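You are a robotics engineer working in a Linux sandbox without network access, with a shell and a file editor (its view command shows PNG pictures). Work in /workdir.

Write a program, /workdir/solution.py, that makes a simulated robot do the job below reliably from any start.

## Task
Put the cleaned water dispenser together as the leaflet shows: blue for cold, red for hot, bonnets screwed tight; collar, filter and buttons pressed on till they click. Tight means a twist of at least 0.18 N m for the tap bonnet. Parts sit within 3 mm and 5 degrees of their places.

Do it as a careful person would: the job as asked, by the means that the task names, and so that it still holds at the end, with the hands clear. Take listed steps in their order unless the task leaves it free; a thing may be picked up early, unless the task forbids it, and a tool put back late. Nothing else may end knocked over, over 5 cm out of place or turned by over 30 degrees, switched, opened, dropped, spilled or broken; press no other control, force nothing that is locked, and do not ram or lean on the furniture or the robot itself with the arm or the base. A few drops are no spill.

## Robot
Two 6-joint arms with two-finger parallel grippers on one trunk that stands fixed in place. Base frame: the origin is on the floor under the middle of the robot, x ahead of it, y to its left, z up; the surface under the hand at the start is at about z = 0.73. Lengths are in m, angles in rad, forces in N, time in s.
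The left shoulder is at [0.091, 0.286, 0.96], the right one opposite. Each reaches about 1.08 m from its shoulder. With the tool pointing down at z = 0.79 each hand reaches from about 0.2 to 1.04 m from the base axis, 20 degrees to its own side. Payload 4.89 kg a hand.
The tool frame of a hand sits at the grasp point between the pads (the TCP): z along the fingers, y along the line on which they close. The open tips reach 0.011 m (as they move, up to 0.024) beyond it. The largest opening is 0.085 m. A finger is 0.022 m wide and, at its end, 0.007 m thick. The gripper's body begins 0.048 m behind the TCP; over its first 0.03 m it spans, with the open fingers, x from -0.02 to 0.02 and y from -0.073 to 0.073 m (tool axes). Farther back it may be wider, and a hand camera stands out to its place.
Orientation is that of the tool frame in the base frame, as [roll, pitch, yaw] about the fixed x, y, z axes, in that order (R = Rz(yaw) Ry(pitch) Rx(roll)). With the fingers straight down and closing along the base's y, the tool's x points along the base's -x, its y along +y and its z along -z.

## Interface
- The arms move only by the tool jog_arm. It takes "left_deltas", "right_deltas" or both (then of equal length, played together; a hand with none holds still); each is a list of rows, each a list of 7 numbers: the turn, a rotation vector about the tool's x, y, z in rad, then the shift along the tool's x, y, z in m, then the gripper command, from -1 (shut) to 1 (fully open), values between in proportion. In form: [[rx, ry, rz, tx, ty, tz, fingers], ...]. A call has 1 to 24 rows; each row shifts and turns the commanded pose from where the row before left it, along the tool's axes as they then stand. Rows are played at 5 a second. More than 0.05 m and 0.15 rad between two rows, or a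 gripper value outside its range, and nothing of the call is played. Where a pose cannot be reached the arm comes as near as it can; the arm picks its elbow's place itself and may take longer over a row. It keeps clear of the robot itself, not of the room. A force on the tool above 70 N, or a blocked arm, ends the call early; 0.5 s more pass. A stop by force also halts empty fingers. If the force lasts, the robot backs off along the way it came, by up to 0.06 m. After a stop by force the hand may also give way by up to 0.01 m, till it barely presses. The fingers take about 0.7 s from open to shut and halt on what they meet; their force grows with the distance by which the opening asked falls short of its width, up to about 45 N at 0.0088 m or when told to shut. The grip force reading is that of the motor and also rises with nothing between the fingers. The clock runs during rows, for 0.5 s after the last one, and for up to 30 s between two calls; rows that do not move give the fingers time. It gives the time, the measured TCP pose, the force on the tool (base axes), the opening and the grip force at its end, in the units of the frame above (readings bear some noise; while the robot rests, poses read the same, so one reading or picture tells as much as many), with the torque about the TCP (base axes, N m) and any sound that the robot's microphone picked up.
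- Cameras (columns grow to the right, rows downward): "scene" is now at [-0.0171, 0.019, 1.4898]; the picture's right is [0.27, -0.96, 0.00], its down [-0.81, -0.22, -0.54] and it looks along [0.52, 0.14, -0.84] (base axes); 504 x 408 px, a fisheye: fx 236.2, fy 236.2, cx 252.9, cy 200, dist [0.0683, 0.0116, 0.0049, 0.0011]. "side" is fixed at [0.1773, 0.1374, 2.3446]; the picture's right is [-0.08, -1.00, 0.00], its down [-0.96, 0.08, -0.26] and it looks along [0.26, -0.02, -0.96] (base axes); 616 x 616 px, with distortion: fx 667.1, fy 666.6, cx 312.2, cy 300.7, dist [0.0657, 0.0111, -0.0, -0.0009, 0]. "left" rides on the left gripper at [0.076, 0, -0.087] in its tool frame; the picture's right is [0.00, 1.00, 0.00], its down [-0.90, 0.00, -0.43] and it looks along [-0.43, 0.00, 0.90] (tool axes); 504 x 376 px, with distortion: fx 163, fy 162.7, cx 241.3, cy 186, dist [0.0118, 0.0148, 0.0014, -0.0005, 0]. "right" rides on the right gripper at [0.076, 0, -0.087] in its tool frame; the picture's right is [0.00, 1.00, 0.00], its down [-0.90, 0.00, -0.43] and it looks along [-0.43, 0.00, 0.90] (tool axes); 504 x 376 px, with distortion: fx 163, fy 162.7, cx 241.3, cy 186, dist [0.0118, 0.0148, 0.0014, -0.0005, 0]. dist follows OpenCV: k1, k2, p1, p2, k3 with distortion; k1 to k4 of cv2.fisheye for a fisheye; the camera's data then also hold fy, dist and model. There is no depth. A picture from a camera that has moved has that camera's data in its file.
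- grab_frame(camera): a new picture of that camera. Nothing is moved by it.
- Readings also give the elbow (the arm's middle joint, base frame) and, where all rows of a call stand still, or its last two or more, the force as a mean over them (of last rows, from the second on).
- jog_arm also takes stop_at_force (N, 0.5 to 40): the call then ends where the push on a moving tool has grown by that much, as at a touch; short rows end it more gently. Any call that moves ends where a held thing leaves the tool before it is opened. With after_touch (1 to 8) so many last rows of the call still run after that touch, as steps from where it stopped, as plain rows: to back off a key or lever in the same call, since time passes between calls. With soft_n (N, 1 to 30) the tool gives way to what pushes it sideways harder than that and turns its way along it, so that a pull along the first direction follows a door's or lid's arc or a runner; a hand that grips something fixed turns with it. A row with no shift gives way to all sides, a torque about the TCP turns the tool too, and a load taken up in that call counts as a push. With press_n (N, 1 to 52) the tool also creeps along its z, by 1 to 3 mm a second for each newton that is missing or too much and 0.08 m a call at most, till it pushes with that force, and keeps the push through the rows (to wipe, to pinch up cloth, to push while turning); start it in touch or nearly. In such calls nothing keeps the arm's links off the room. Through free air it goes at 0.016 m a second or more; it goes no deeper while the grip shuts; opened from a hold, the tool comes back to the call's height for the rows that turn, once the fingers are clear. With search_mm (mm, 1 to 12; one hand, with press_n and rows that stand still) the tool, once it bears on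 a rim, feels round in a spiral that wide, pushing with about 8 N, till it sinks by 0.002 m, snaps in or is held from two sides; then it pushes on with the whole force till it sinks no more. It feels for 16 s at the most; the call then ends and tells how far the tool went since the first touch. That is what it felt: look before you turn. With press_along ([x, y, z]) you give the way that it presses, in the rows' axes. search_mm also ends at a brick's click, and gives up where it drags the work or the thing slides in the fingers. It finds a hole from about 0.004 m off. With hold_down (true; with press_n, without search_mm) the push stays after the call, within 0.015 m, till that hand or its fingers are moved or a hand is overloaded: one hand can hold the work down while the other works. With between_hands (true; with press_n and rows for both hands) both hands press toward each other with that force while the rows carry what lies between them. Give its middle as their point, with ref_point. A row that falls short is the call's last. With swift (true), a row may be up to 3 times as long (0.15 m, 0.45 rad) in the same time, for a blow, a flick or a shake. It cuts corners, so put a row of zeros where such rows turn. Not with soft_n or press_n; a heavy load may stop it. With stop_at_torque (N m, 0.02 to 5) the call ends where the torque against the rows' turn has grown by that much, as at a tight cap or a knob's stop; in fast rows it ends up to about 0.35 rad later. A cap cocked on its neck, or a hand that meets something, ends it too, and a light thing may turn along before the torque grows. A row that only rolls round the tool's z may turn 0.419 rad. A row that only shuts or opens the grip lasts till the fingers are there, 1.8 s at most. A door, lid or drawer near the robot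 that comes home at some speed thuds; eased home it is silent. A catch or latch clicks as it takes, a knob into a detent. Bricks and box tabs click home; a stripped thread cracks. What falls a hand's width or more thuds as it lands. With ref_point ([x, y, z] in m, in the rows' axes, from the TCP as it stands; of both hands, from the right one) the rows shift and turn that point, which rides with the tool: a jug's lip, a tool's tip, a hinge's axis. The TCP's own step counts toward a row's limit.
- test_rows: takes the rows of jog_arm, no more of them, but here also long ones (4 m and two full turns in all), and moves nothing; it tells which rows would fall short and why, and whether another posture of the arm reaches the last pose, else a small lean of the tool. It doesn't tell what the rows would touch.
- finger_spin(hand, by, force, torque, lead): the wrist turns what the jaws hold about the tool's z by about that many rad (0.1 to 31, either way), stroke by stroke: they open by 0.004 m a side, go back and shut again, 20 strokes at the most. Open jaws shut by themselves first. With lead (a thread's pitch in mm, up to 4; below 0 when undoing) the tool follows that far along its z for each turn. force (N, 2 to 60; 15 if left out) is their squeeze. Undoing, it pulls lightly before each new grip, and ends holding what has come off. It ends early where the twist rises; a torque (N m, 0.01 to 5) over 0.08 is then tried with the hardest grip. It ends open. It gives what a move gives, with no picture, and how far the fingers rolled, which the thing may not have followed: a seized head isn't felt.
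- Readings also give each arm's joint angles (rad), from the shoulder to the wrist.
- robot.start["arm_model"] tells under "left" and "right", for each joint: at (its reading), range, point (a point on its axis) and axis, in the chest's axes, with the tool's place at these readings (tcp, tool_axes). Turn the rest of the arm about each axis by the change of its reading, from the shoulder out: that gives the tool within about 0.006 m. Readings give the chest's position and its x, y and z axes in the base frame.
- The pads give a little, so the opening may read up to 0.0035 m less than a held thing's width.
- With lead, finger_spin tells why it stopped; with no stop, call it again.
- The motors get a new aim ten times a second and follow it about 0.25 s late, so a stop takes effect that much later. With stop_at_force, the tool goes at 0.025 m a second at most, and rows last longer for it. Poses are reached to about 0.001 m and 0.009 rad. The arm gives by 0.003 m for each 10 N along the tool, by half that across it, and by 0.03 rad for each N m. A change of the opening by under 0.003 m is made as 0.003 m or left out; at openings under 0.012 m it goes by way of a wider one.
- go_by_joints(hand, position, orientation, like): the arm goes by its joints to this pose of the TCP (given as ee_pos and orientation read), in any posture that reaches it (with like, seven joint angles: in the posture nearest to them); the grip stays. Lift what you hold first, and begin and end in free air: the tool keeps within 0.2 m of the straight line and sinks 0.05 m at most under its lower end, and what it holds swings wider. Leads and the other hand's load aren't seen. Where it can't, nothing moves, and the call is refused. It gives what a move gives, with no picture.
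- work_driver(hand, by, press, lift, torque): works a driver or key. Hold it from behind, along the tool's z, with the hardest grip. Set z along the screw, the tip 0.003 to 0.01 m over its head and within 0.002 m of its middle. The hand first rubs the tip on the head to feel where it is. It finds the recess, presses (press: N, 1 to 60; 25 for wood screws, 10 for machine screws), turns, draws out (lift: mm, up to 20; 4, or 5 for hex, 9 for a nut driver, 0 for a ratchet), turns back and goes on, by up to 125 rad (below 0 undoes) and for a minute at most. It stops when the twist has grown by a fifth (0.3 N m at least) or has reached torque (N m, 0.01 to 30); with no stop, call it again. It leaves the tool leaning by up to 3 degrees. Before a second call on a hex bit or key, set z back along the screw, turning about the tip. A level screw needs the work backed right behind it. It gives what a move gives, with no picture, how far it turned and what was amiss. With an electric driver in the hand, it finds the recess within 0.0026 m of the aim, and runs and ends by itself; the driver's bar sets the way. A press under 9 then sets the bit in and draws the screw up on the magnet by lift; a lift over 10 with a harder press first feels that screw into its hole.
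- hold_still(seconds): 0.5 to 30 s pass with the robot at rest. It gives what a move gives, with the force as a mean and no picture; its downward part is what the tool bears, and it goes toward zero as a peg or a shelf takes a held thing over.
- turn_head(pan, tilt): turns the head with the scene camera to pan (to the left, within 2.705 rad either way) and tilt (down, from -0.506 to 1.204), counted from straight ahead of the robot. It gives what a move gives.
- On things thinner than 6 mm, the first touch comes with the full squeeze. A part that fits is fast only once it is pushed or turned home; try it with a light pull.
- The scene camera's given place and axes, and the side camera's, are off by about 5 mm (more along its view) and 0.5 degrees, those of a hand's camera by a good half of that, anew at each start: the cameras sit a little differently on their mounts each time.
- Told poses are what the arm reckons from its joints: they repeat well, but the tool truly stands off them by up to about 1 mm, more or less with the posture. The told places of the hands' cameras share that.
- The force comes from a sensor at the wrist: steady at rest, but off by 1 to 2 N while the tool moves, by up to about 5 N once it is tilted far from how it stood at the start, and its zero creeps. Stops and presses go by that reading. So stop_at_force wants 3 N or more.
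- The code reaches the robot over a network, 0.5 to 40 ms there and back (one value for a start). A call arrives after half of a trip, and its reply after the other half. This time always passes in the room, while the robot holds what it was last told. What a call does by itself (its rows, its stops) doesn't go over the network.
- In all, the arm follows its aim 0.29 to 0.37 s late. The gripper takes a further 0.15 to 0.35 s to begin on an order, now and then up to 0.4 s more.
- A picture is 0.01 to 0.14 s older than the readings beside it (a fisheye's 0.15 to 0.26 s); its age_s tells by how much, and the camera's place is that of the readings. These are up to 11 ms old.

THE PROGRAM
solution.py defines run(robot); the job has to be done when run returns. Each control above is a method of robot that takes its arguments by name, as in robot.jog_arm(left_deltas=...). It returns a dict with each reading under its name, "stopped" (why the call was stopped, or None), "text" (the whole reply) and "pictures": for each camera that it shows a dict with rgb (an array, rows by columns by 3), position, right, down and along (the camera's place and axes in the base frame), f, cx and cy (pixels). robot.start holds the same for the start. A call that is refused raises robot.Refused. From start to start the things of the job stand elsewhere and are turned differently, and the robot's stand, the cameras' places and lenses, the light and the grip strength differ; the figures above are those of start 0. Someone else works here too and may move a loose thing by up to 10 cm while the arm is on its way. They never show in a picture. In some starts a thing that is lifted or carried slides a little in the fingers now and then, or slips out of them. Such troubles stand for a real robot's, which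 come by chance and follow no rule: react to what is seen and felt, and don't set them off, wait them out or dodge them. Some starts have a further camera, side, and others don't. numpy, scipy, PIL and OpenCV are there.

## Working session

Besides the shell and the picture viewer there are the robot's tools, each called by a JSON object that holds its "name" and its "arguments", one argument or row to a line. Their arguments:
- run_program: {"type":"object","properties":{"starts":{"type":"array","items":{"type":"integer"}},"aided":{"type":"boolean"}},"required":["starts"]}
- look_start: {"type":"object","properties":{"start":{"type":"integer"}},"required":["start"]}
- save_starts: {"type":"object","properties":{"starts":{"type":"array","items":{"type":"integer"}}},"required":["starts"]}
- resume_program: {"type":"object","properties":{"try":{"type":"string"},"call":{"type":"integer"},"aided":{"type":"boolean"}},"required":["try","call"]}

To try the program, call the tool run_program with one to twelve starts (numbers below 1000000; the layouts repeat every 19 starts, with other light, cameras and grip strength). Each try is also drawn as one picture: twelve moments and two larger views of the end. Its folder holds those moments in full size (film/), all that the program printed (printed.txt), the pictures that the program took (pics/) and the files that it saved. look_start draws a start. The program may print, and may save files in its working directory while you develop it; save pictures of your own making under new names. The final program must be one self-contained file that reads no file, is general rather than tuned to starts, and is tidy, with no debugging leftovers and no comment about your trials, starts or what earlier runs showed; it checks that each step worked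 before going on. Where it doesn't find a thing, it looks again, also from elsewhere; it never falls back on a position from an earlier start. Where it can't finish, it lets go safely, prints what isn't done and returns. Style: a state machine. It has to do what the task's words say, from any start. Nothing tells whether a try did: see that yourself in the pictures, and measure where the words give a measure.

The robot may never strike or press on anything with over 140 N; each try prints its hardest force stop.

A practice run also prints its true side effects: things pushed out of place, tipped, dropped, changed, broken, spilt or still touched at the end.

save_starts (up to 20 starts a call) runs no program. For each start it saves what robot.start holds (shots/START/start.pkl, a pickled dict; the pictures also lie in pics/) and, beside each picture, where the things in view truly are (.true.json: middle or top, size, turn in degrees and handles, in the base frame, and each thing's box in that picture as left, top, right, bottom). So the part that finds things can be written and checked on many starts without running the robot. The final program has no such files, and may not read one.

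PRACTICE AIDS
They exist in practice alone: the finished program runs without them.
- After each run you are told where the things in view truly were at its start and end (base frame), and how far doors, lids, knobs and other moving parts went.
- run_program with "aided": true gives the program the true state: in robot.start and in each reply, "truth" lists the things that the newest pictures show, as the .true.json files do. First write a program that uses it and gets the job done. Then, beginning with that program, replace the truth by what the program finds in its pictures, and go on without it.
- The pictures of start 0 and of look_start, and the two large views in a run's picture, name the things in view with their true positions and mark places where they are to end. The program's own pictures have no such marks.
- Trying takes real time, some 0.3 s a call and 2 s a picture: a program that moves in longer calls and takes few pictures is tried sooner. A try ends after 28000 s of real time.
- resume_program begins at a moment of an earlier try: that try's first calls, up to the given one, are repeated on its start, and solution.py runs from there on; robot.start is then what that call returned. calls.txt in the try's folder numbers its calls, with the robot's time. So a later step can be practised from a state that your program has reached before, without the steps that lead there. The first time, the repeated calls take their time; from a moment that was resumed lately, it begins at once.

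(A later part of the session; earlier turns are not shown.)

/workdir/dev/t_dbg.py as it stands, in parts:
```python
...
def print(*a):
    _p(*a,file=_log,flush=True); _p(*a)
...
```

{"name": "run_program", "arguments": {
  "starts": [247,248,249,250,251,252,253,254,255,256,257,258]
}}

```text
start 247: the program ran to its end; ended at 1384 s after 636 calls; force stops 0; side effects: none; picture: runs/056_start247/film.png
truly, at the start (base frame, m): tank baffle middle [0.589, 0.503, 0.756], turned -92.0 degrees; tap valve middle [0.462, -0.051, 0.759], turned -124.0 degrees; tap spring middle [0.688, 0.382, 0.742], turned 71.0 degrees; tap valve middle [0.48, 0.249, 0.759], turned 142.0 degrees; tap spring middle [0.615, 0.375, 0.742], turned 70.0 degrees; drip pan middle [0.427, 0.364, 0.742], turned -94.0 degrees; drip grille middle [0.54, -0.372, 0.741], turned 39.0 degrees; bottle collar middle [0.637, -0.22, 0.758], turned -178.0 degrees; air filter middle [0.676, -0.083, 0.743], turned -122.0 degrees; tap bonnet middle [0.784, -0.002, 0.74], turned 23.0 degrees; tap button middle [0.673, 0.274, 0.738], turned 87.0 degrees; tap bonnet middle [0.561, -0.059, 0.74], turned -161.0 degrees; tap button middle [0.47, -0.174, 0.738], turned -146.0 degrees; desk water dispenser middle [0.57, 0.1, 0.837], turned -90.0 degrees
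truly, at the end (base frame, m): tank baffle middle [0.612, 0.099, 0.886], turned -91.0 degrees; tap valve middle [0.463, 0.132, 0.891], turned -121.0 degrees; tap spring middle [0.463, 0.132, 0.888], turned 76.0 degrees; tap valve middle [0.464, 0.062, 0.891], turned 143.0 degrees; tap spring middle [0.465, 0.063, 0.888], turned 76.0 degrees; drip pan middle [0.465, 0.096, 0.746], turned 91.0 degrees; drip grille middle [0.466, 0.097, 0.76], turned 91.0 degrees; bottle collar middle [0.611, 0.1, 0.945], turned -174.0 degrees; air filter middle [0.54, 0.026, 0.948], turned -156.0 degrees; tap bonnet middle [0.464, 0.132, 0.895], turned 5.0 degrees; tap button middle [0.463, 0.132, 0.919], turned 132.0 degrees; tap bonnet middle [0.465, 0.062, 0.895], turned 151.0 degrees; tap button middle [0.464, 0.062, 0.919], turned -145.0 degrees
The dispenser is put together.

start 248: the program ran to its end; ended at 1502 s after 691 calls; force stops 0; side effects: none; picture: runs/056_start248/film.png
truly, at the start (base frame, m): tank baffle middle [0.64, 0.402, 0.756], turned -85.0 degrees; tap valve middle [0.716, -0.095, 0.759], turned -179.0 degrees; tap spring middle [0.456, 0.172, 0.742], turned 43.0 degrees; tap valve middle [0.695, 0.291, 0.759], turned 50.0 degrees; tap spring middle [0.503, 0.309, 0.742], turned -146.0 degrees; drip pan middle [0.441, 0.432, 0.742], turned 77.0 degrees; drip grille middle [0.518, -0.363, 0.741], turned 90.0 degrees; bottle collar middle [0.725, -0.255, 0.758], turned -42.0 degrees; air filter middle [0.395, -0.225, 0.743], turned -59.0 degrees; tap bonnet middle [0.587, -0.225, 0.74], turned 149.0 degrees; tap button middle [0.39, 0.201, 0.738], turned -162.0 degrees; tap bonnet middle [0.448, -0.117, 0.74], turned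 -106.0 degrees; tap button middle [0.698, 0.205, 0.738], turned 22.0 degrees; leaflet middle [0.844, 0.389, 0.863], turned -85.0 degrees; desk water dispenser middle [0.57, 0.05, 0.837], turned -90.0 degrees
truly, at the end (base frame, m): tank baffle middle [0.618, 0.05, 0.886], turned -84.0 degrees; tap valve middle [0.469, 0.084, 0.891], turned 167.0 degrees; tap spring middle [0.469, 0.013, 0.888], turned 13.0 degrees; tap valve middle [0.47, 0.013, 0.891], turned 79.0 degrees; tap spring middle [0.468, 0.084, 0.888], turned -142.0 degrees; drip pan middle [0.47, 0.048, 0.746], turned -90.0 degrees; drip grille middle [0.471, 0.047, 0.76], turned 91.0 degrees; bottle collar middle [0.617, 0.05, 0.945], turned -42.0 degrees; air filter middle [0.545, -0.023, 0.948], turned -59.0 degrees; tap bonnet middle [0.47, 0.084, 0.895], turned 161.0 degrees; tap button middle [0.469, 0.084, 0.919], turned -167.0 degrees; tap bonnet middle [0.47, 0.014, 0.895], turned -92.0 degrees; tap button middle [0.47, 0.013, 0.919], turned -110.0 degrees
cold valve: it slipped out of the fingers
The dispenser is put together.

start 249: the program ran to its end; ended at 1325 s after 613 calls; force stops 0; side effects: none; picture: runs/056_start249/film.png
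truly, at the start (base frame, m): tank baffle middle [0.51, 0.276, 0.756], turned 11.0 degrees; tap valve middle [0.599, -0.203, 0.759], turned -41.0 degrees; tap spring middle [0.285, 0.007, 0.742], turned 79.0 degrees; tap valve middle [0.445, 0.158, 0.759], turned -127.0 degrees; tap spring middle [0.337, 0.126, 0.742], turned 90.0 degrees; drip pan middle [0.361, 0.379, 0.742], turned -180.0 degrees; drip grille middle [0.366, -0.252, 0.741], turned -97.0 degrees; bottle collar middle [0.502, -0.328, 0.758], turned -99.0 degrees; air filter middle [0.268, -0.149, 0.743], turned -13.0 degrees; tap bonnet middle [0.452, -0.154, 0.74], turned 24.0 degrees; tap button middle [0.382, 0.167, 0.738], turned 48.0 degrees; tap bonnet middle [0.354, -0.365, 0.74], turned 23.0 degrees; tap button middle [0.345, -0.134, 0.738], turned 169.0 degrees; desk water dispenser middle [0.47, 0.0, 0.837], turned -90.0 degrees; leaflet middle [0.805, 0.269, 0.863], turned -85.0 degrees
truly, at the end (base frame, m): tank baffle middle [0.517, 0.0, 0.886], turned 15.0 degrees; tap valve middle [0.37, 0.034, 0.891], turned -41.0 degrees; tap spring middle [0.369, 0.034, 0.888], turned -1.0 degrees; tap valve middle [0.369, -0.036, 0.891], turned -161.0 degrees; tap spring middle [0.37, -0.036, 0.888], turned 95.0 degrees; drip pan middle [0.369, -0.001, 0.746], turned 91.0 degrees; drip grille middle [0.368, -0.002, 0.76], turned 91.0 degrees; bottle collar middle [0.517, 0.0, 0.945], turned -103.0 degrees; air filter middle [0.445, -0.073, 0.948], turned -12.0 degrees; tap bonnet middle [0.37, -0.036, 0.895], turned -79.0 degrees; tap button middle [0.37, 0.034, 0.919], turned 55.0 degrees; tap bonnet middle [0.369, 0.034, 0.895], turned 0.0 degrees; tap button middle [0.369, -0.036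, 0.919], turned -162.0 degrees
The dispenser is put together.

start 250: the program ran to its end; ended at 1523 s after 729 calls; force stops 0; side effects: none; picture: runs/056_start250/film.png
truly, at the start (base frame, m): tank baffle middle [0.709, -0.302, 0.756], turned 6.0 degrees; tap valve middle [0.704, -0.2, 0.759], turned -69.0 degrees; tap spring middle [0.888, -0.293, 0.742], turned 136.0 degrees; tap valve middle [0.647, -0.194, 0.759], turned 77.0 degrees; tap spring middle [0.946, -0.217, 0.742], turned -4.0 degrees; drip pan middle [0.841, -0.471, 0.742], turned 109.0 degrees; drip grille middle [0.887, 0.299, 0.741], turned -16.0 degrees; bottle collar middle [0.706, 0.318, 0.758], turned 168.0 degrees; air filter middle [0.643, 0.184, 0.743], turned -125.0 degrees; tap bonnet middle [0.905, 0.158, 0.74], turned -35.0 degrees; tap button middle [0.843, -0.237, 0.738], turned -111.0 degrees; tap bonnet middle [0.806, 0.116, 0.74], turned -97.0 degrees; tap button middle [0.86, 0.081, 0.738], turned 117.0 degrees; leaflet middle [0.472, -0.341, 0.863], turned 102.0 degrees; desk water dispenser middle [0.78, -0.05, 0.837], turned 90.0 degrees; pack of surface wipes middle [0.4, 0.43, 0.756], turned 98.0 degrees
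truly, at the end (base frame, m): tank baffle middle [0.732, -0.049, 0.886], turned 172.0 degrees; tap valve middle [0.88, -0.084, 0.891], turned 140.0 degrees; tap spring middle [0.881, -0.085, 0.888], turned 6.0 degrees; tap valve middle [0.879, -0.015, 0.891], turned -91.0 degrees; tap spring middle [0.879, -0.016, 0.888], turned -48.0 degrees; drip pan middle [0.879, -0.049, 0.746], turned -90.0 degrees; drip grille middle [0.88, -0.048, 0.76], turned 90.0 degrees; bottle collar middle [0.733, -0.05, 0.945], turned 3.0 degrees; air filter middle [0.805, 0.022, 0.948], turned 76.0 degrees; tap bonnet middle [0.88, -0.014, 0.895], turned 63.0 degrees; tap button middle [0.88, -0.084, 0.919], turned 56.0 degrees; tap bonnet middle [0.88, -0.084, 0.895], turned -19.0 degrees; tap button middle [0.879, -0.015, 0.919], turned -168.0 degrees; leaflet middle [0.472, -0.341, 0.863], turned 102.0 degrees
The dispenser is put together.

start 251: the program ran to its end; ended at 1692 s after 895 calls; force stops 0; side effects: none; picture: runs/056_start251/film.png
truly, at the start (base frame, m): tank baffle middle [0.774, -0.162, 0.756], turned 42.0 degrees; tap valve middle [0.889, 0.44, 0.759], turned 113.0 degrees; tap spring middle [0.637, 0.004, 0.742], turned 97.0 degrees; tap valve middle [0.912, -0.16, 0.759], turned -158.0 degrees; tap spring middle [0.995, -0.044, 0.742], turned -156.0 degrees; drip pan middle [0.834, -0.331, 0.742], turned -175.0 degrees; drip grille middle [0.922, 0.292, 0.741], turned 88.0 degrees; bottle collar middle [0.663, 0.491, 0.758], turned -9.0 degrees; air filter middle [1.008, 0.142, 0.743], turned 34.0 degrees; tap bonnet middle [0.709, 0.241, 0.74], turned -129.0 degrees; tap button middle [0.948, -0.028, 0.738], turned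 -170.0 degrees; tap bonnet middle [0.745, 0.31, 0.74], turned -27.0 degrees; tap button middle [0.543, 0.285, 0.738], turned -26.0 degrees; leaflet middle [0.484, -0.243, 0.863], turned 85.0 degrees
truly, at the end (base frame, m): tank baffle middle [0.79, 0.104, 0.886], turned -147.0 degrees; tap valve middle [0.936, 0.069, 0.891], turned 18.0 degrees; tap spring middle [0.937, 0.069, 0.888], turned 30.0 degrees; tap valve middle [0.936, 0.14, 0.891], turned 168.0 degrees; tap spring middle [0.937, 0.14, 0.888], turned 178.0 degrees; drip pan middle [0.936, 0.104, 0.746], turned -90.0 degrees; drip grille middle [0.935, 0.103, 0.76], turned 90.0 degrees; bottle collar middle [0.789, 0.104, 0.945], turned -160.0 degrees; air filter middle [0.861, 0.176, 0.948], turned 137.0 degrees; tap bonnet middle [0.936, 0.14, 0.895], turned -54.0 degrees; tap button middle [0.936, 0.069, 0.919], turned 179.0 degrees; tap bonnet middle [0.936, 0.07, 0.895], turned 21.0 degrees; tap button middle [0.936, 0.14, 0.919], turned 131.0 degrees; leaflet middle [0.485, -0.244, 0.863], turned 85.0 degrees
The dispenser is put together.

start 252: the program ran to its end; ended at 1719 s after 773 calls; force stops 0; side effects: none; picture: runs/056_start252/film.png
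truly, at the start (base frame, m): tank baffle middle [0.639, -0.42, 0.756], turned -153.0 degrees; tap valve middle [0.743, 0.237, 0.759], turned 63.0 degrees; tap spring middle [0.763, -0.336, 0.742], turned -177.0 degrees; tap valve middle [0.631, -0.327, 0.759], turned 97.0 degrees; tap spring middle [0.666, -0.558, 0.742], turned 77.0 degrees; drip pan middle [0.832, -0.474, 0.742], turned -121.0 degrees; drip grille middle [0.858, 0.15, 0.741], turned -139.0 degrees; bottle collar middle [0.62, 0.165, 0.758], turned 59.0 degrees; air filter middle [0.836, 0.038, 0.743], turned 124.0 degrees; tap bonnet middle [0.757, 0.31, 0.74], turned -113.0 degrees; tap button middle [0.763, -0.235, 0.738], turned -125.0 degrees; tap bonnet middle [0.575, 0.317, 0.74], turned -102.0 degrees; tap button middle [0.601, 0.024, 0.738], turned 93.0 degrees; leaflet middle [0.409, -0.428, 0.863], turned 84.0 degrees; desk water dispenser middle [0.73, -0.1, 0.837], turned 90.0 degrees
truly, at the end (base frame, m): tank baffle middle [0.684, -0.1, 0.886], turned -6.0 degrees; tap valve middle [0.831, -0.135, 0.891], turned -169.0 degrees; tap spring middle [0.83, -0.136, 0.888], turned -33.0 degrees; tap valve middle [0.831, -0.065, 0.891], turned -95.0 degrees; tap spring middle [0.831, -0.066, 0.888], turned -131.0 degrees; drip pan middle [0.83, -0.101, 0.746], turned 90.0 degrees; drip grille middle [0.83, -0.1, 0.76], turned 90.0 degrees; bottle collar middle [0.684, -0.099, 0.945], turned -117.0 degrees; air filter middle [0.757, -0.028, 0.948], turned -22.0 degrees; tap bonnet middle [0.831, -0.065, 0.895], turned -122.0 degrees; tap button middle [0.831, -0.135, 0.919], turned -85.0 degrees; tap bonnet middle [0.831, -0.135, 0.895], turned -77.0 degrees; tap button middle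 [0.831, -0.065, 0.919], turned -140.0 degrees; leaflet middle [0.409, -0.428, 0.863], turned 84.0 degrees
cold button: it does not click
The dispenser is put together.

start 253: the program ran to its end; ended at 1367 s after 643 calls; force stops 0; side effects: none; picture: runs/056_start253/film.png
truly, at the start (base frame, m): tank baffle middle [0.611, 0.276, 0.756], turned -43.0 degrees; tap valve middle [0.669, -0.322, 0.759], turned -69.0 degrees; tap spring middle [0.717, 0.184, 0.742], turned -153.0 degrees; tap valve middle [0.419, 0.151, 0.759], turned -85.0 degrees; tap spring middle [0.645, 0.105, 0.742], turned 54.0 degrees; drip pan middle [0.494, 0.109, 0.742], turned -75.0 degrees; drip grille middle [0.561, -0.291, 0.741], turned -66.0 degrees; bottle collar middle [0.78, -0.466, 0.758], turned -87.0 degrees; air filter middle [0.403, -0.377, 0.743], turned -118.0 degrees; tap bonnet middle [0.748, -0.247, 0.74], turned -22.0 degrees; tap button middle [0.387, 0.013, 0.738], turned 53.0 degrees; tap bonnet middle [0.466, -0.237, 0.74], turned 142.0 degrees; tap button middle [0.365, -0.119, 0.738], turned 107.0 degrees; desk water dispenser middle [0.57, -0.1, 0.837], turned -90.0 degrees; leaflet middle [0.875, 0.186, 0.863], turned -89.0 degrees
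truly, at the end (base frame, m): tank baffle middle [0.618, -0.1, 0.886], turned -45.0 degrees; tap valve middle [0.47, -0.065, 0.891], turned -70.0 degrees; tap spring middle [0.47, -0.135, 0.888], turned -111.0 degrees; tap valve middle [0.47, -0.136, 0.891], turned -86.0 degrees; tap spring middle [0.469, -0.066, 0.888], turned 65.0 degrees; drip pan middle [0.47, -0.1, 0.746], turned -90.0 degrees; drip grille middle [0.469, -0.101, 0.76], turned -90.0 degrees; bottle collar middle [0.617, -0.1, 0.945], turned -92.0 degrees; air filter middle [0.545, -0.172, 0.948], turned 166.0 degrees; tap bonnet middle [0.47, -0.065, 0.895], turned -10.0 degrees; tap button middle [0.47, -0.065, 0.919], turned 52.0 degrees; tap bonnet middle [0.47, -0.135, 0.895], turned 168.0 degrees; tap button middle [0.47, -0.136, 0.919], turned 92.0 degrees
filter: the part is no longer where it was
The dispenser is put together.

start 254: the program ran to its end; ended at 1310 s after 609 calls; force stops 0; side effects: none; picture: runs/056_start254/film.png
truly, at the start (base frame, m): tank baffle middle [0.66, 0.293, 0.756], turned 148.0 degrees; tap valve middle [0.426, 0.194, 0.759], turned 152.0 degrees; tap spring middle [0.576, 0.153, 0.742], turned -45.0 degrees; tap valve middle [0.529, 0.404, 0.759], turned 135.0 degrees; tap spring middle [0.441, 0.141, 0.742], turned -76.0 degrees; drip pan middle [0.506, 0.188, 0.742], turned -90.0 degrees; drip grille middle [0.433, -0.215, 0.741], turned 77.0 degrees; bottle collar middle [0.584, -0.24, 0.758], turned -155.0 degrees; tap bonnet middle [0.385, -0.02, 0.74], turned -36.0 degrees; tap button middle [0.394, 0.101, 0.738], turned -153.0 degrees; tap bonnet middle [0.452, -0.419, 0.74], turned -37.0 degrees; tap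 button middle [0.661, 0.171, 0.738], turned -141.0 degrees; desk water dispenser middle [0.57, 0.0, 0.837], turned -90.0 degrees
truly, at the end (base frame, m): tank baffle middle [0.617, -0.001, 0.886], turned 153.0 degrees; tap valve middle [0.469, 0.035, 0.891], turned 155.0 degrees; tap spring middle [0.471, -0.034, 0.888], turned -2.0 degrees; tap valve middle [0.47, -0.035, 0.891], turned 140.0 degrees; tap spring middle [0.47, 0.034, 0.888], turned -69.0 degrees; drip pan middle [0.47, 0.0, 0.746], turned 90.0 degrees; drip grille middle [0.471, -0.001, 0.76], turned -89.0 degrees; bottle collar middle [0.617, 0.0, 0.945], turned -155.0 degrees; air filter middle [0.545, -0.072, 0.948], turned -159.0 degrees; tap bonnet middle [0.47, 0.035, 0.895], turned -57.0 degrees; tap button middle [0.469, 0.035, 0.919], turned -159.0 degrees; tap bonnet middle [0.47, -0.035, 0.895], turned -19.0 degrees; tap button middle [0.47, -0.035, 0.919], turned -102.0 degrees
The dispenser is put together.

start 255: the program ran to its end; ended at 1385 s after 642 calls; force stops 0; side effects: none; picture: runs/056_start255/film.png
truly, at the start (base frame, m): tank baffle middle [0.635, 0.306, 0.756], turned -86.0 degrees; tap valve middle [0.586, -0.057, 0.759], turned 42.0 degrees; tap valve middle [0.545, 0.361, 0.759], turned 152.0 degrees; tap spring middle [0.497, 0.271, 0.742], turned 110.0 degrees; drip pan middle [0.442, 0.49, 0.742], turned -106.0 degrees; drip grille middle [0.418, -0.148, 0.741], turned -97.0 degrees; bottle collar middle [0.75, -0.183, 0.758], turned -91.0 degrees; air filter middle [0.561, -0.263, 0.743], turned 21.0 degrees; tap bonnet middle [0.593, -0.11, 0.74], turned 174.0 degrees; tap button middle [0.446, 0.281, 0.738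], turned -171.0 degrees; tap bonnet middle [0.496, -0.197, 0.74], turned -40.0 degrees; tap button middle [0.417, -0.299, 0.738], turned 22.0 degrees; desk water dispenser middle [0.57, 0.1, 0.837], turned -90.0 degrees; leaflet middle [0.853, 0.488, 0.863], turned -79.0 degrees
truly, at the end (base frame, m): tank baffle middle [0.615, 0.1, 0.886], turned -85.0 degrees; tap valve middle [0.467, 0.135, 0.891], turned -6.0 degrees; tap valve middle [0.468, 0.065, 0.891], turned 157.0 degrees; tap spring middle [0.467, 0.134, 0.888], turned 125.0 degrees; drip pan middle [0.469, 0.1, 0.746], turned 90.0 degrees; drip grille middle [0.469, 0.099, 0.76], turned 90.0 degrees; bottle collar middle [0.615, 0.1, 0.945], turned -91.0 degrees; air filter middle [0.543, 0.028, 0.948], turned 17.0 degrees; tap bonnet middle [0.468, 0.135, 0.895], turned -177.0 degrees; tap button middle [0.467, 0.135, 0.919], turned -172.0 degrees; tap bonnet middle [0.468, 0.065, 0.895], turned -21.0 degrees; tap button middle [0.468, 0.065, 0.919], turned 26.0 degrees
hot spring: the part is no longer where it was
The dispenser is put together.

start 256: the program ran to its end; ended at 1467 s after 723 calls; force stops 0; side effects: none; picture: runs/056_start256/film.png
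truly, at the start (base frame, m): tank baffle middle [0.612, 0.352, 0.756], turned -122.0 degrees; tap valve middle [0.55, -0.278, 0.759], turned -152.0 degrees; tap spring middle [0.481, 0.49, 0.742], turned 16.0 degrees; tap valve middle [0.412, 0.52, 0.759], turned -43.0 degrees; tap spring middle [0.634, 0.245, 0.742], turned -126.0 degrees; drip pan middle [0.413, 0.329, 0.742], turned -79.0 degrees; drip grille middle [0.418, -0.162, 0.741], turned -90.0 degrees; bottle collar middle [0.673, -0.214, 0.758], turned -172.0 degrees; air filter middle [0.694, -0.08, 0.743], turned -175.0 degrees; tap bonnet middle [0.589, -0.072, 0.74], turned -175.0 degrees; tap button middle [0.511, 0.262, 0.738], turned -79.0 degrees; tap bonnet middle [0.48, -0.089, 0.74], turned 9.0 degrees; tap button middle [0.485, -0.18, 0.738], turned 176.0 degrees; desk water dispenser middle [0.57, 0.1, 0.837], turned -90.0 degrees; leaflet middle [0.831, 0.481, 0.863], turned -94.0 degrees
truly, at the end (base frame, m): tank baffle middle [0.617, 0.101, 0.886], turned -119.0 degrees; tap valve middle [0.47, 0.136, 0.891], turned -157.0 degrees; tap spring middle [0.469, 0.136, 0.888], turned 17.0 degrees; tap valve middle [0.47, 0.065, 0.891], turned -54.0 degrees; tap spring middle [0.47, 0.066, 0.888], turned -72.0 degrees; drip pan middle [0.47, 0.101, 0.746], turned -91.0 degrees; drip grille middle [0.47, 0.102, 0.76], turned 89.0 degrees; bottle collar middle [0.617, 0.1, 0.945], turned -170.0 degrees; air filter middle [0.545, 0.028, 0.948], turned 150.0 degrees; tap bonnet middle [0.47, 0.066, 0.895], turned 154.0 degrees; tap button middle [0.47, 0.136, 0.919], turned 22.0 degrees; tap bonnet middle [0.47, 0.136, 0.895], turned 20.0 degrees; tap button middle [0.47, 0.065, 0.919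], turned 172.0 degrees
cold button: the part is no longer where it was
drip pan: it slipped out of the fingers
The dispenser is put together.

start 257: the program ran to its end; ended at 1294 s after 591 calls; force stops 0; side effects: none; picture: runs/056_start257/film.png
truly, at the start (base frame, m): tank baffle middle [0.594, 0.197, 0.756], turned -67.0 degrees; tap valve middle [0.805, -0.177, 0.759], turned -30.0 degrees; tap spring middle [0.319, 0.311, 0.742], turned 68.0 degrees; tap valve middle [0.545, 0.104, 0.759], turned 106.0 degrees; tap spring middle [0.735, 0.052, 0.742], turned 155.0 degrees; drip pan middle [0.444, 0.165, 0.742], turned 128.0 degrees; drip grille middle [0.408, -0.258, 0.741], turned 95.0 degrees; bottle collar middle [0.619, -0.439, 0.758], turned 19.0 degrees; air filter middle [0.639, -0.207, 0.743], turned -34.0 degrees; tap bonnet middle [0.605, -0.282, 0.74], turned 2.0 degrees; tap button middle [0.398, 0.344, 0.738], turned -149.0 degrees; tap bonnet middle [0.456, -0.407, 0.74], turned -52.0 degrees; tap button middle [0.327, -0.131, 0.738], turned 21.0 degrees; desk water dispenser middle [0.52, -0.05, 0.837], turned -90.0 degrees
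truly, at the end (base frame, m): tank baffle middle [0.567, -0.049, 0.886], turned -74.0 degrees; tap valve middle [0.42, -0.015, 0.891], turned -12.0 degrees; tap spring middle [0.419, -0.084, 0.888], turned 73.0 degrees; tap valve middle [0.42, -0.084, 0.891], turned 161.0 degrees; tap spring middle [0.419, -0.014, 0.888], turned 176.0 degrees; drip pan middle [0.42, -0.049, 0.746], turned 90.0 degrees; drip grille middle [0.421, -0.048, 0.76], turned -90.0 degrees; bottle collar middle [0.567, -0.05, 0.945], turned 23.0 degrees; air filter middle [0.495, -0.121, 0.948], turned -95.0 degrees; tap bonnet middle [0.42, -0.014, 0.895], turned 15.0 degrees; tap button middle [0.42, -0.015, 0.919], turned -150.0 degrees; tap bonnet middle [0.42, -0.084, 0.895], turned -43.0 degrees; tap button middle [0.42, -0.084, 0.919], turned 32.0 degrees
The dispenser is put together.

start 258: the program ran to its end; ended at 1382 s after 652 calls; force stops 0; side effects: none; picture: runs/056_start258/film.png
truly, at the start (base frame, m): tank baffle middle [0.796, 0.451, 0.756], turned 16.0 degrees; tap valve middle [0.499, 0.194, 0.759], turned 97.0 degrees; tap spring middle [0.74, 0.222, 0.742], turned 147.0 degrees; tap valve middle [0.49, -0.058, 0.759], turned 106.0 degrees; tap spring middle [0.849, 0.039, 0.742], turned 65.0 degrees; drip pan middle [0.585, 0.477, 0.742], turned -33.0 degrees; drip grille middle [0.522, -0.245, 0.741], turned -109.0 degrees; bottle collar middle [0.821, -0.195, 0.758], turned 111.0 degrees; air filter middle [0.944, 0.025, 0.743], turned 46.0 degrees; tap bonnet middle [0.665, -0.317, 0.74], turned 174.0 degrees; tap button middle [0.884, 0.142, 0.738], turned 74.0 degrees; tap bonnet middle [0.586, -0.066, 0.74], turned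 -146.0 degrees; tap button middle [0.504, -0.124, 0.738], turned -137.0 degrees; desk water dispenser middle [0.67, 0.1, 0.837], turned -90.0 degrees
truly, at the end (base frame, m): tank baffle middle [0.716, 0.1, 0.886], turned 13.0 degrees; tap valve middle [0.569, 0.135, 0.891], turned 82.0 degrees; tap spring middle [0.57, 0.135, 0.888], turned -121.0 degrees; tap valve middle [0.569, 0.066, 0.891], turned 103.0 degrees; tap spring middle [0.568, 0.065, 0.888], turned -161.0 degrees; drip pan middle [0.57, 0.1, 0.746], turned 90.0 degrees; drip grille middle [0.571, 0.101, 0.76], turned -90.0 degrees; bottle collar middle [0.717, 0.1, 0.945], turned 109.0 degrees; air filter middle [0.645, 0.028, 0.948], turned 149.0 degrees; tap bonnet middle [0.57, 0.135, 0.895], turned -173.0 degrees; tap button middle [0.569, 0.135, 0.919], turned 19.0 degrees; tap bonnet middle [0.57, 0.065, 0.895], turned -140.0 degrees; tap button middle [0.569, 0.066, 0.919], turned -133.0 degrees
cold bonnet: the part is no longer where it was
The dispenser is put together.
```

```bash
cd /workdir && du -sh . && for s in 247 248 249 250 251 252 253 254 255 256 257 258; do echo "== $s"; cat runs/056_start$s/printed.txt; done; ls runs/056_start252 | head; grep -n -i -E "click|crack|thud" runs/056_start252/calls.txt | head -20; head -c 1200 runs/056_start252/calls.txt
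```

```text
979M	.
== 247
The dispenser is put together.
== 248
cold valve: it slipped out of the fingers
The dispenser is put together.
== 249
The dispenser is put together.
== 250
The dispenser is put together.
== 251
The dispenser is put together.
== 252
cold button: it does not click
The dispenser is put together.
== 253
filter: the part is no longer where it was
The dispenser is put together.
== 254
The dispenser is put together.
== 255
hot spring: the part is no longer where it was
The dispenser is put together.
== 256
cold button: the part is no longer where it was
drip pan: it slipped out of the fingers
The dispenser is put together.
== 257
The dispenser is put together.
== 258
cold bonnet: the part is no longer where it was
The dispenser is put together.
calls.txt
film
film.png
pics
printed.txt
solution.py
1 0.1 s test_rows
2 3.8 s jog_arm
3 3.8 s test_rows
4 8.3 s jog_arm
5 8.3 s grab_frame
6 8.4 s test_rows
7 12.3 s jog_arm
8 12.3 s grab_frame
9 12.4 s test_rows
10 17.9 s jog_arm
11 18.8 s jog_arm
12 18.8 s grab_frame
13 18.8 s test_rows
14 22.7 s jog_arm
15 22.7 s grab_frame
16 22.7 s test_rows
17 28.2 s jog_arm
18 29.1 s jog_arm
19 29.1 s grab_frame
20 29.2 s test_rows
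21 33.1 s jog_arm
22 33.1 s grab_frame
23 33.1 s test_rows
24 37.8 s jog_arm
25 37.8 s test_rows
26 40.7 s jog_arm
27 40.7 s grab_frame
28 40.8 s test_rows
29 44.7 s jog_arm
30 44.7 s grab_frame
31 44.8 s test_rows
32 50.3 s jog_arm
33 51.2 s jog_arm
34 51.2 s grab_frame
35 51.2 s test_rows
36 55.1 s jog_arm
37 55.1 s grab_frame
38 55.1 s test_rows
39 60.6 s jog_arm
40 61.5 s jog_arm
41 61.5 s grab_frame
42 61.6 s test_rows
43 65.5 s jog_arm
44 65.5 s grab_frame
45 67.0 s test_rows
46 72.5 s jog_arm
47 74.0 s jog_arm
48 74.0 s grab_frame
49 74.1 s test_rows
50 78.0 s jog_arm
51 78.0 s grab_frame
52 78.1 s test_rows
53 83.2 s jog_arm
54 83.2 s grab_frame
55 83.3 s test_rows
56 88.8 s jog_arm
57 90.7 s jog_arm
58 90.8 s test_rows
59 96.2 s jog_arm
60 99.2 s jog_arm
61 99.2 s grab_frame
62 99.3 s test_rows
63 104.8 s 
```

View /workdir/runs/056_start252/film.png

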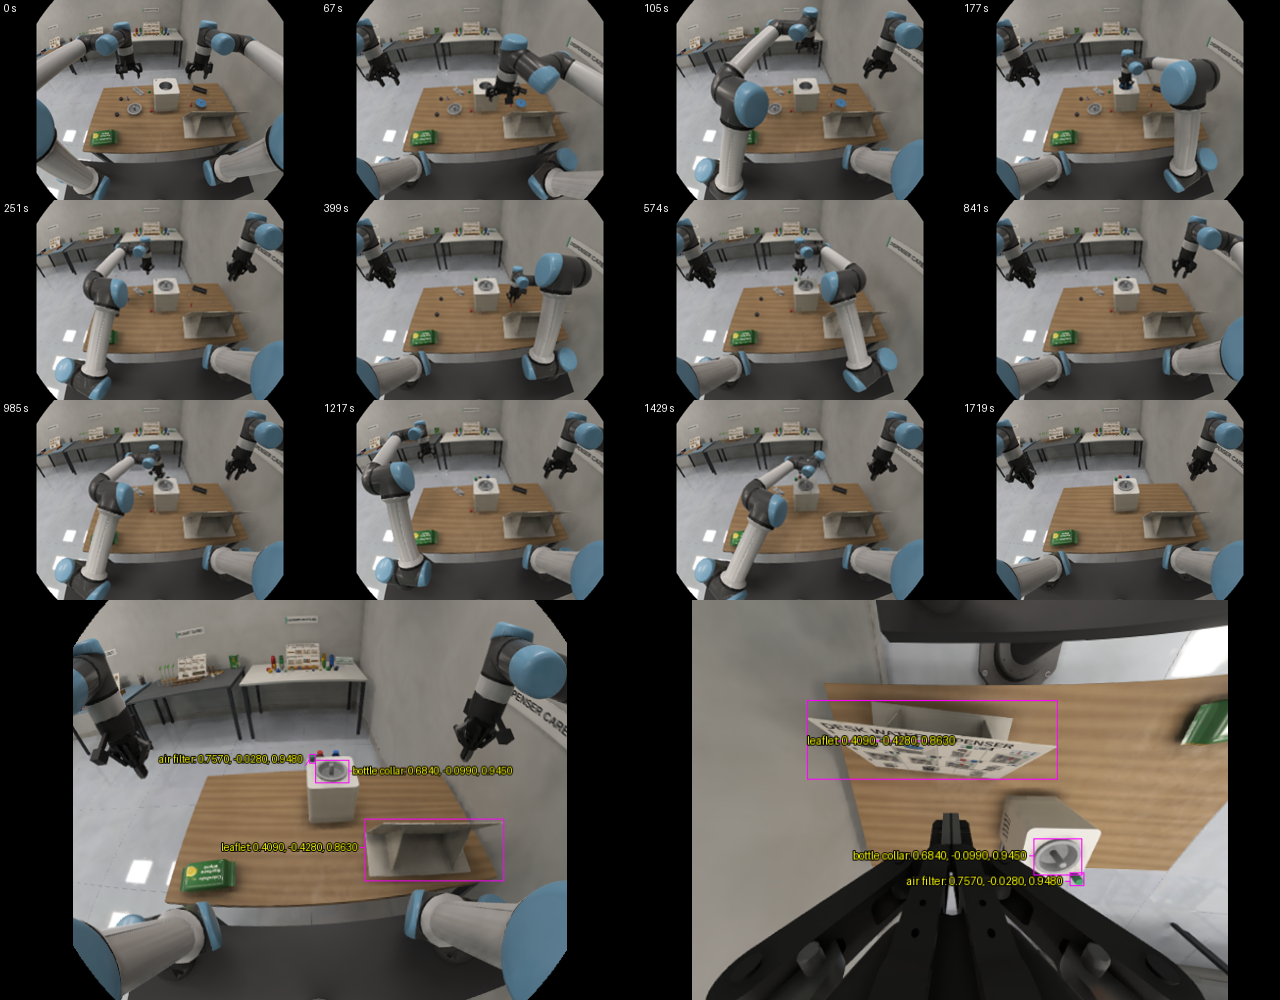

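View /workdir/runs/056_start255/film.png

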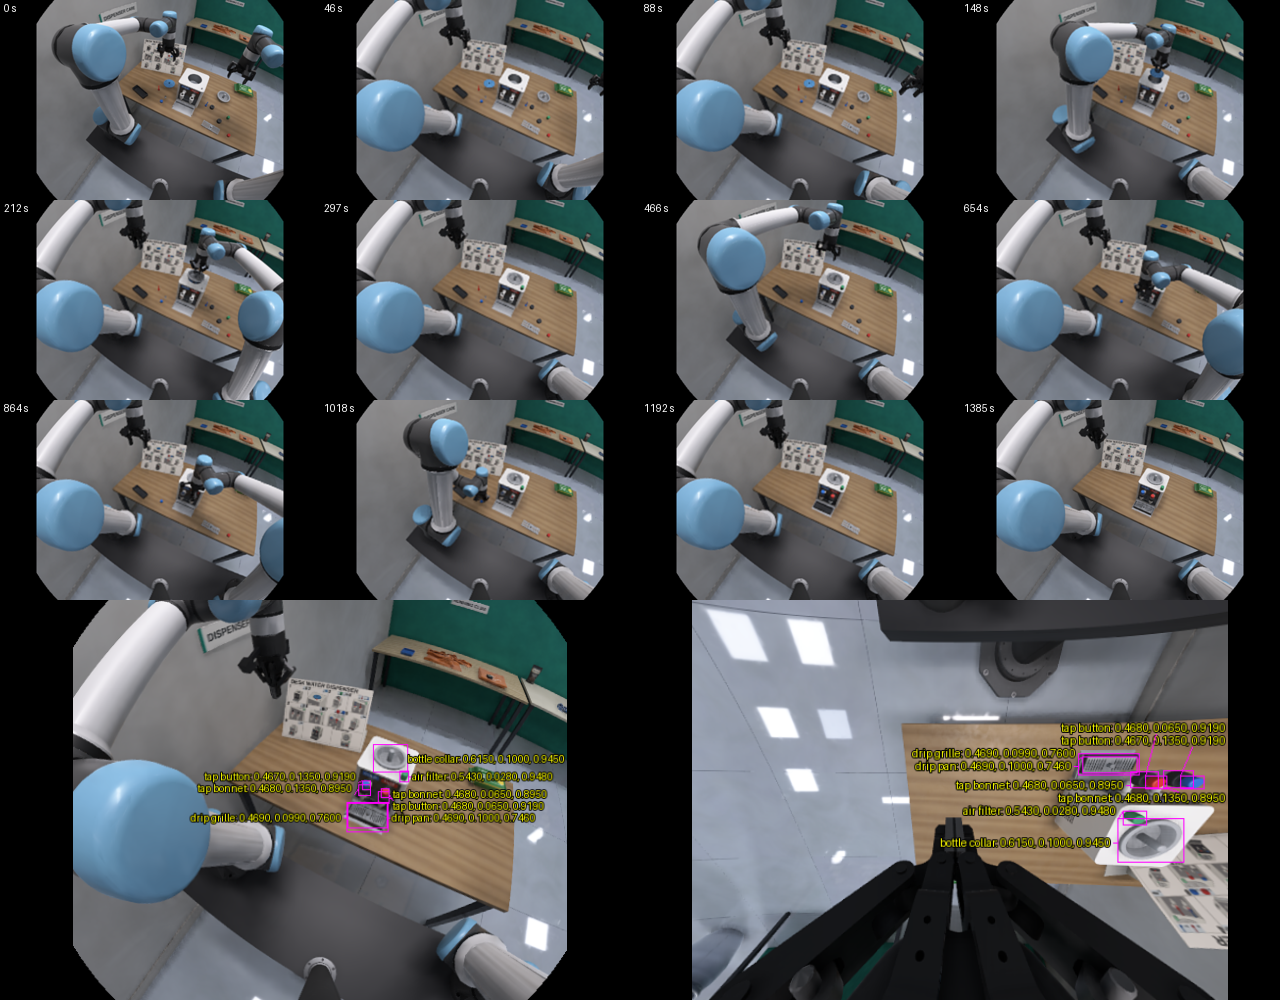

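```bash
cd /workdir && for s in 247 249 250 251 253 254 257 258; do rm -rf runs/056_start$s/pics; done; du -sh .; cat dev/fp.py | head -60; python - <<'E'
import os
for s in (252,255):
    n=sorted(f for f in os.listdir(f'runs/056_start{s}/pics') if f.endswith('.png'))
    print(s,len(n),n[:3],n[-3:])
E
grep -n "does not click" -B32 -A22 solution.py | sed -n 1,140p
```

```text
826M	.
"""views from the pics folder of a run of the final program"""
import sys; sys.path.insert(0,'dev')
from vlib import *
import json,sol
TOLD=Frame(CAMERA,Rotation.from_matrix(np.array([(0,1,0),(-.9043,0,-.4269),(-.4269,0,.9043)]).T).as_matrix())
def names(run): return sorted((os.path.basename(f)[:-4] for f in glob.glob(f'runs/{run}/pics/*.png') if '/000_' not in f),key=lambda n:int(n.split('_')[0]))
def pview(run,n,S,opening=.085):
    p=json.load(open(f'runs/{run}/pics/{n}.json')); p['rgb']=cv2.imread(f'runs/{run}/pics/{n}.png')[...,::-1]; side=n.split('_')[1]
    cam=Frame(p['position'],Rotation.from_matrix(np.array([p['right'],p['down'],p['along']]).T).as_matrix())
    v=View(p,cam@TOLD.inverse(),opening,S.mounts[side],S.woods[side]); v.name=n; return v
def setup(run):
    w=World(.73,Clutter(.73)); S=Sight(w); N=names(run); vs=[pview(run,n,S) for n in N[:12]]
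    S.find_wood(vs); S.find_dispenser(vs); S.calibrate(vs); vs+=[pview(run,n,S) for n in N[12:18]]; S.calibrate(vs); return w,S
252 93 ['000_left.png', '000_right.png', '000_scene.png'] ['785_right.png', '790_right.png', '832_left.png']
255 87 ['000_left.png', '000_right.png', '000_scene.png'] ['641_left.png', '644_left.png', '695_right.png']
1990-        """Lowers the part onto its seat; where it does not get down, it tries again a little aside."""
1991-        hand, above = self.hand, self.hand.pose
1992-        for aside in TRIES:
1993-            if aside.any():
1994-                hand.rise(above[2] + 0.007 - hand.pose[2])
1995-                hand.settle(above + np.r_[turn_z(above[3]) @ (*aside, 0), 0, 0])
1996-            down = self.lower() or self.feel_round()
1997-            self.check_grip()
1998-            if down and self.step.kind is BAFFLE and self.sight.seated(self.look(), self.step) is False:
1999-                raise Trouble("it hangs askew in the tank")
2000-            if down:
2001-                return getattr(self, self.step.fastening)
2002-        raise Trouble(f"it stops {self.height_left() * 1000:.0f} mm too high")
2003-
2004-    def rest(self):
2005-        self.let_go(0.02 if self.step.kind.oblong else standoff(self.step))
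2006-        return self.nudge if self.step.kind is GRILLE else self.check
2007-
2008-    def press(self):
2009-        hand, step = self.hand, self.step
2010-        self.let_go(0.0)
2011-        if not self.snapped():
2012-            touch = pressing_pose(self.world.release(step).origin + step.kind.height * UP, *hand.pose[3:])
2013-            hand.rise(touch[2] + 0.012 - hand.pose[2])
2014-            hand.shut()
2015-            hand.settle(raised(touch, 0.005), 0.0006)
2016-            hand.feel(-0.009 * UP, stride=0.002)
2017-            for force in (15, 25, 35, 44, 52):
2018-                hand.press(force)
2019-                if self.snapped():
2020-                    break
2021-            else:
2022:                raise Trouble("it does not click")
2023-        hand.rise(0.03)
2024-        return self.check
2025-
2026-    def snapped(self):
2027-        return any("snap" in sound or "click" in sound for sound in self.link.sounds[self.quiet:])
2028-
2029-    def screw(self):
2030-        """Turns the bonnet down stroke by stroke, and goes on in small steps once it resists.
2031-
2032-        A finger that brushes the dispenser feels like twist too. So the bonnet counts as tight only if it is
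2033-        firm at the end of one stroke, and again at the very beginning of the next.
2034-        """
2035-        hand, grasp = self.hand, self.plan.grasp
2036-        axis, start = self.carried.frame.origin, hand.pose[3]
2037-        self.held, self.part.frame = None, self.world.seat(self.step)
2038-        stroke = self.planner.stroke_room(hand.side, self.step, start, grasp, self.part, LEAST_GAP / 2)[0] * YAWS[1]
2039-        resists, firm, idle = False, False, self.twist(axis)
2040-        for _ in range(min(MOST_STROKES, int(10 * PI / stroke)) if stroke else 0):
2041-            angles = np.linspace(0, stroke, int(stroke / (0.07 if resists else 0.1)) + 2)[1:]
2042-            poses = raised(holding_poses(axis, start - angles, grasp), -LEAD * angles)
2043-            rows, first_push, stopped = hand.rows([tool_frame(pose) for pose in poses]), hand.reading("force"), None
2044-            if resists:
```

```bash
cd /workdir && python - <<'E'
import os,cv2,numpy as np
def sheet(s,lo,hi,out,crop=None):
    n=sorted((f for f in os.listdir(f'runs/056_start{s}/pics') if f.endswith('.png') and not f.startswith('000')),key=lambda f:int(f.split('_')[0]))
    print(s,[f[:-4] for f in n])
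    ims=[]
    for f in n[lo:hi]:
        im=cv2.imread(f'runs/056_start{s}/pics/{f}')
        im=cv2.resize(im,(336,251),interpolation=cv2.INTER_AREA)
        cv2.putText(im,f[:-4],(4,16),0,.55,(0,255,255),1); ims.append(im)
    while len(ims)%5: ims.append(np.zeros_like(ims[0]))
    cv2.imwrite(out,np.vstack([np.hstack(ims[i:i+5]) for i in range(0,len(ims),5)]))
sheet(255,38,58,'/tmp/s255.png')
sheet(252,58,78,'/tmp/s252.png')
E
```

```text
255 ['006_left', '010_left', '015_left', '018_left', '023_left', '026_left', '032_right', '036_right', '041_right', '044_right', '048_right', '051_right', '056_right', '059_right', '063_right', '072_left', '076_left', '079_left', '087_left', '094_left', '101_left', '110_left', '113_left', '124_right', '131_right', '137_right', '150_right', '159_left', '164_left', '170_left', '185_left', '188_left', '197_right', '200_right', '208_right', '217_right', '226_left', '229_left', '237_left', '242_left', '247_left', '250_left', '256_left', '262_left', '267_left', '276_left', '279_left', '283_left', '286_left', '291_left', '294_left', '299_right', '302_right', '306_right', '309_right', '314_right', '317_right', '323_right', '331_right', '338_right', '347_right', '352_right', '355_right', '363_right', '435_left', '443_right', '450_right', '457_right', '522_right', '531_left', '535_left', '541_left', '560_left', '566_left', '571_left', '577_left', '595_left', '601_left', '605_left', '632_right', '641_left', '644_left', '695_right']
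252 ['006_left', '009_left', '014_left', '017_left', '022_left', '025_left', '031_right', '035_right', '040_right', '043_right', '048_right', '051_right', '057_right', '061_right', '065_right', '074_left', '078_left', '082_left', '094_right', '100_right', '108_right', '116_right', '119_right', '130_left', '133_left', '141_left', '157_left', '163_left', '171_left', '179_left', '199_left', '203_left', '209_left', '216_left', '224_left', '231_left', '240_right', '246_right', '253_right', '261_right', '266_right', '269_right', '277_right', '297_right', '303_right', '307_right', '314_right', '336_right', '341_right', '348_right', '355_right', '423_right', '432_left', '439_left', '446_left', '546_left', '554_right', '557_right', '563_right', '587_right', '590_right', '594_right', '597_right', '601_right', '604_right', '609_left', '612_left', '617_left', '620_left', '623_left', '626_left', '632_right', '636_right', '644_left', '650_left', '657_right', '675_right', '686_left', '690_left', '697_left', '720_right', '725_right', '730_right', '758_left', '763_left', '767_left', '785_right', '790_right', '832_left']
```

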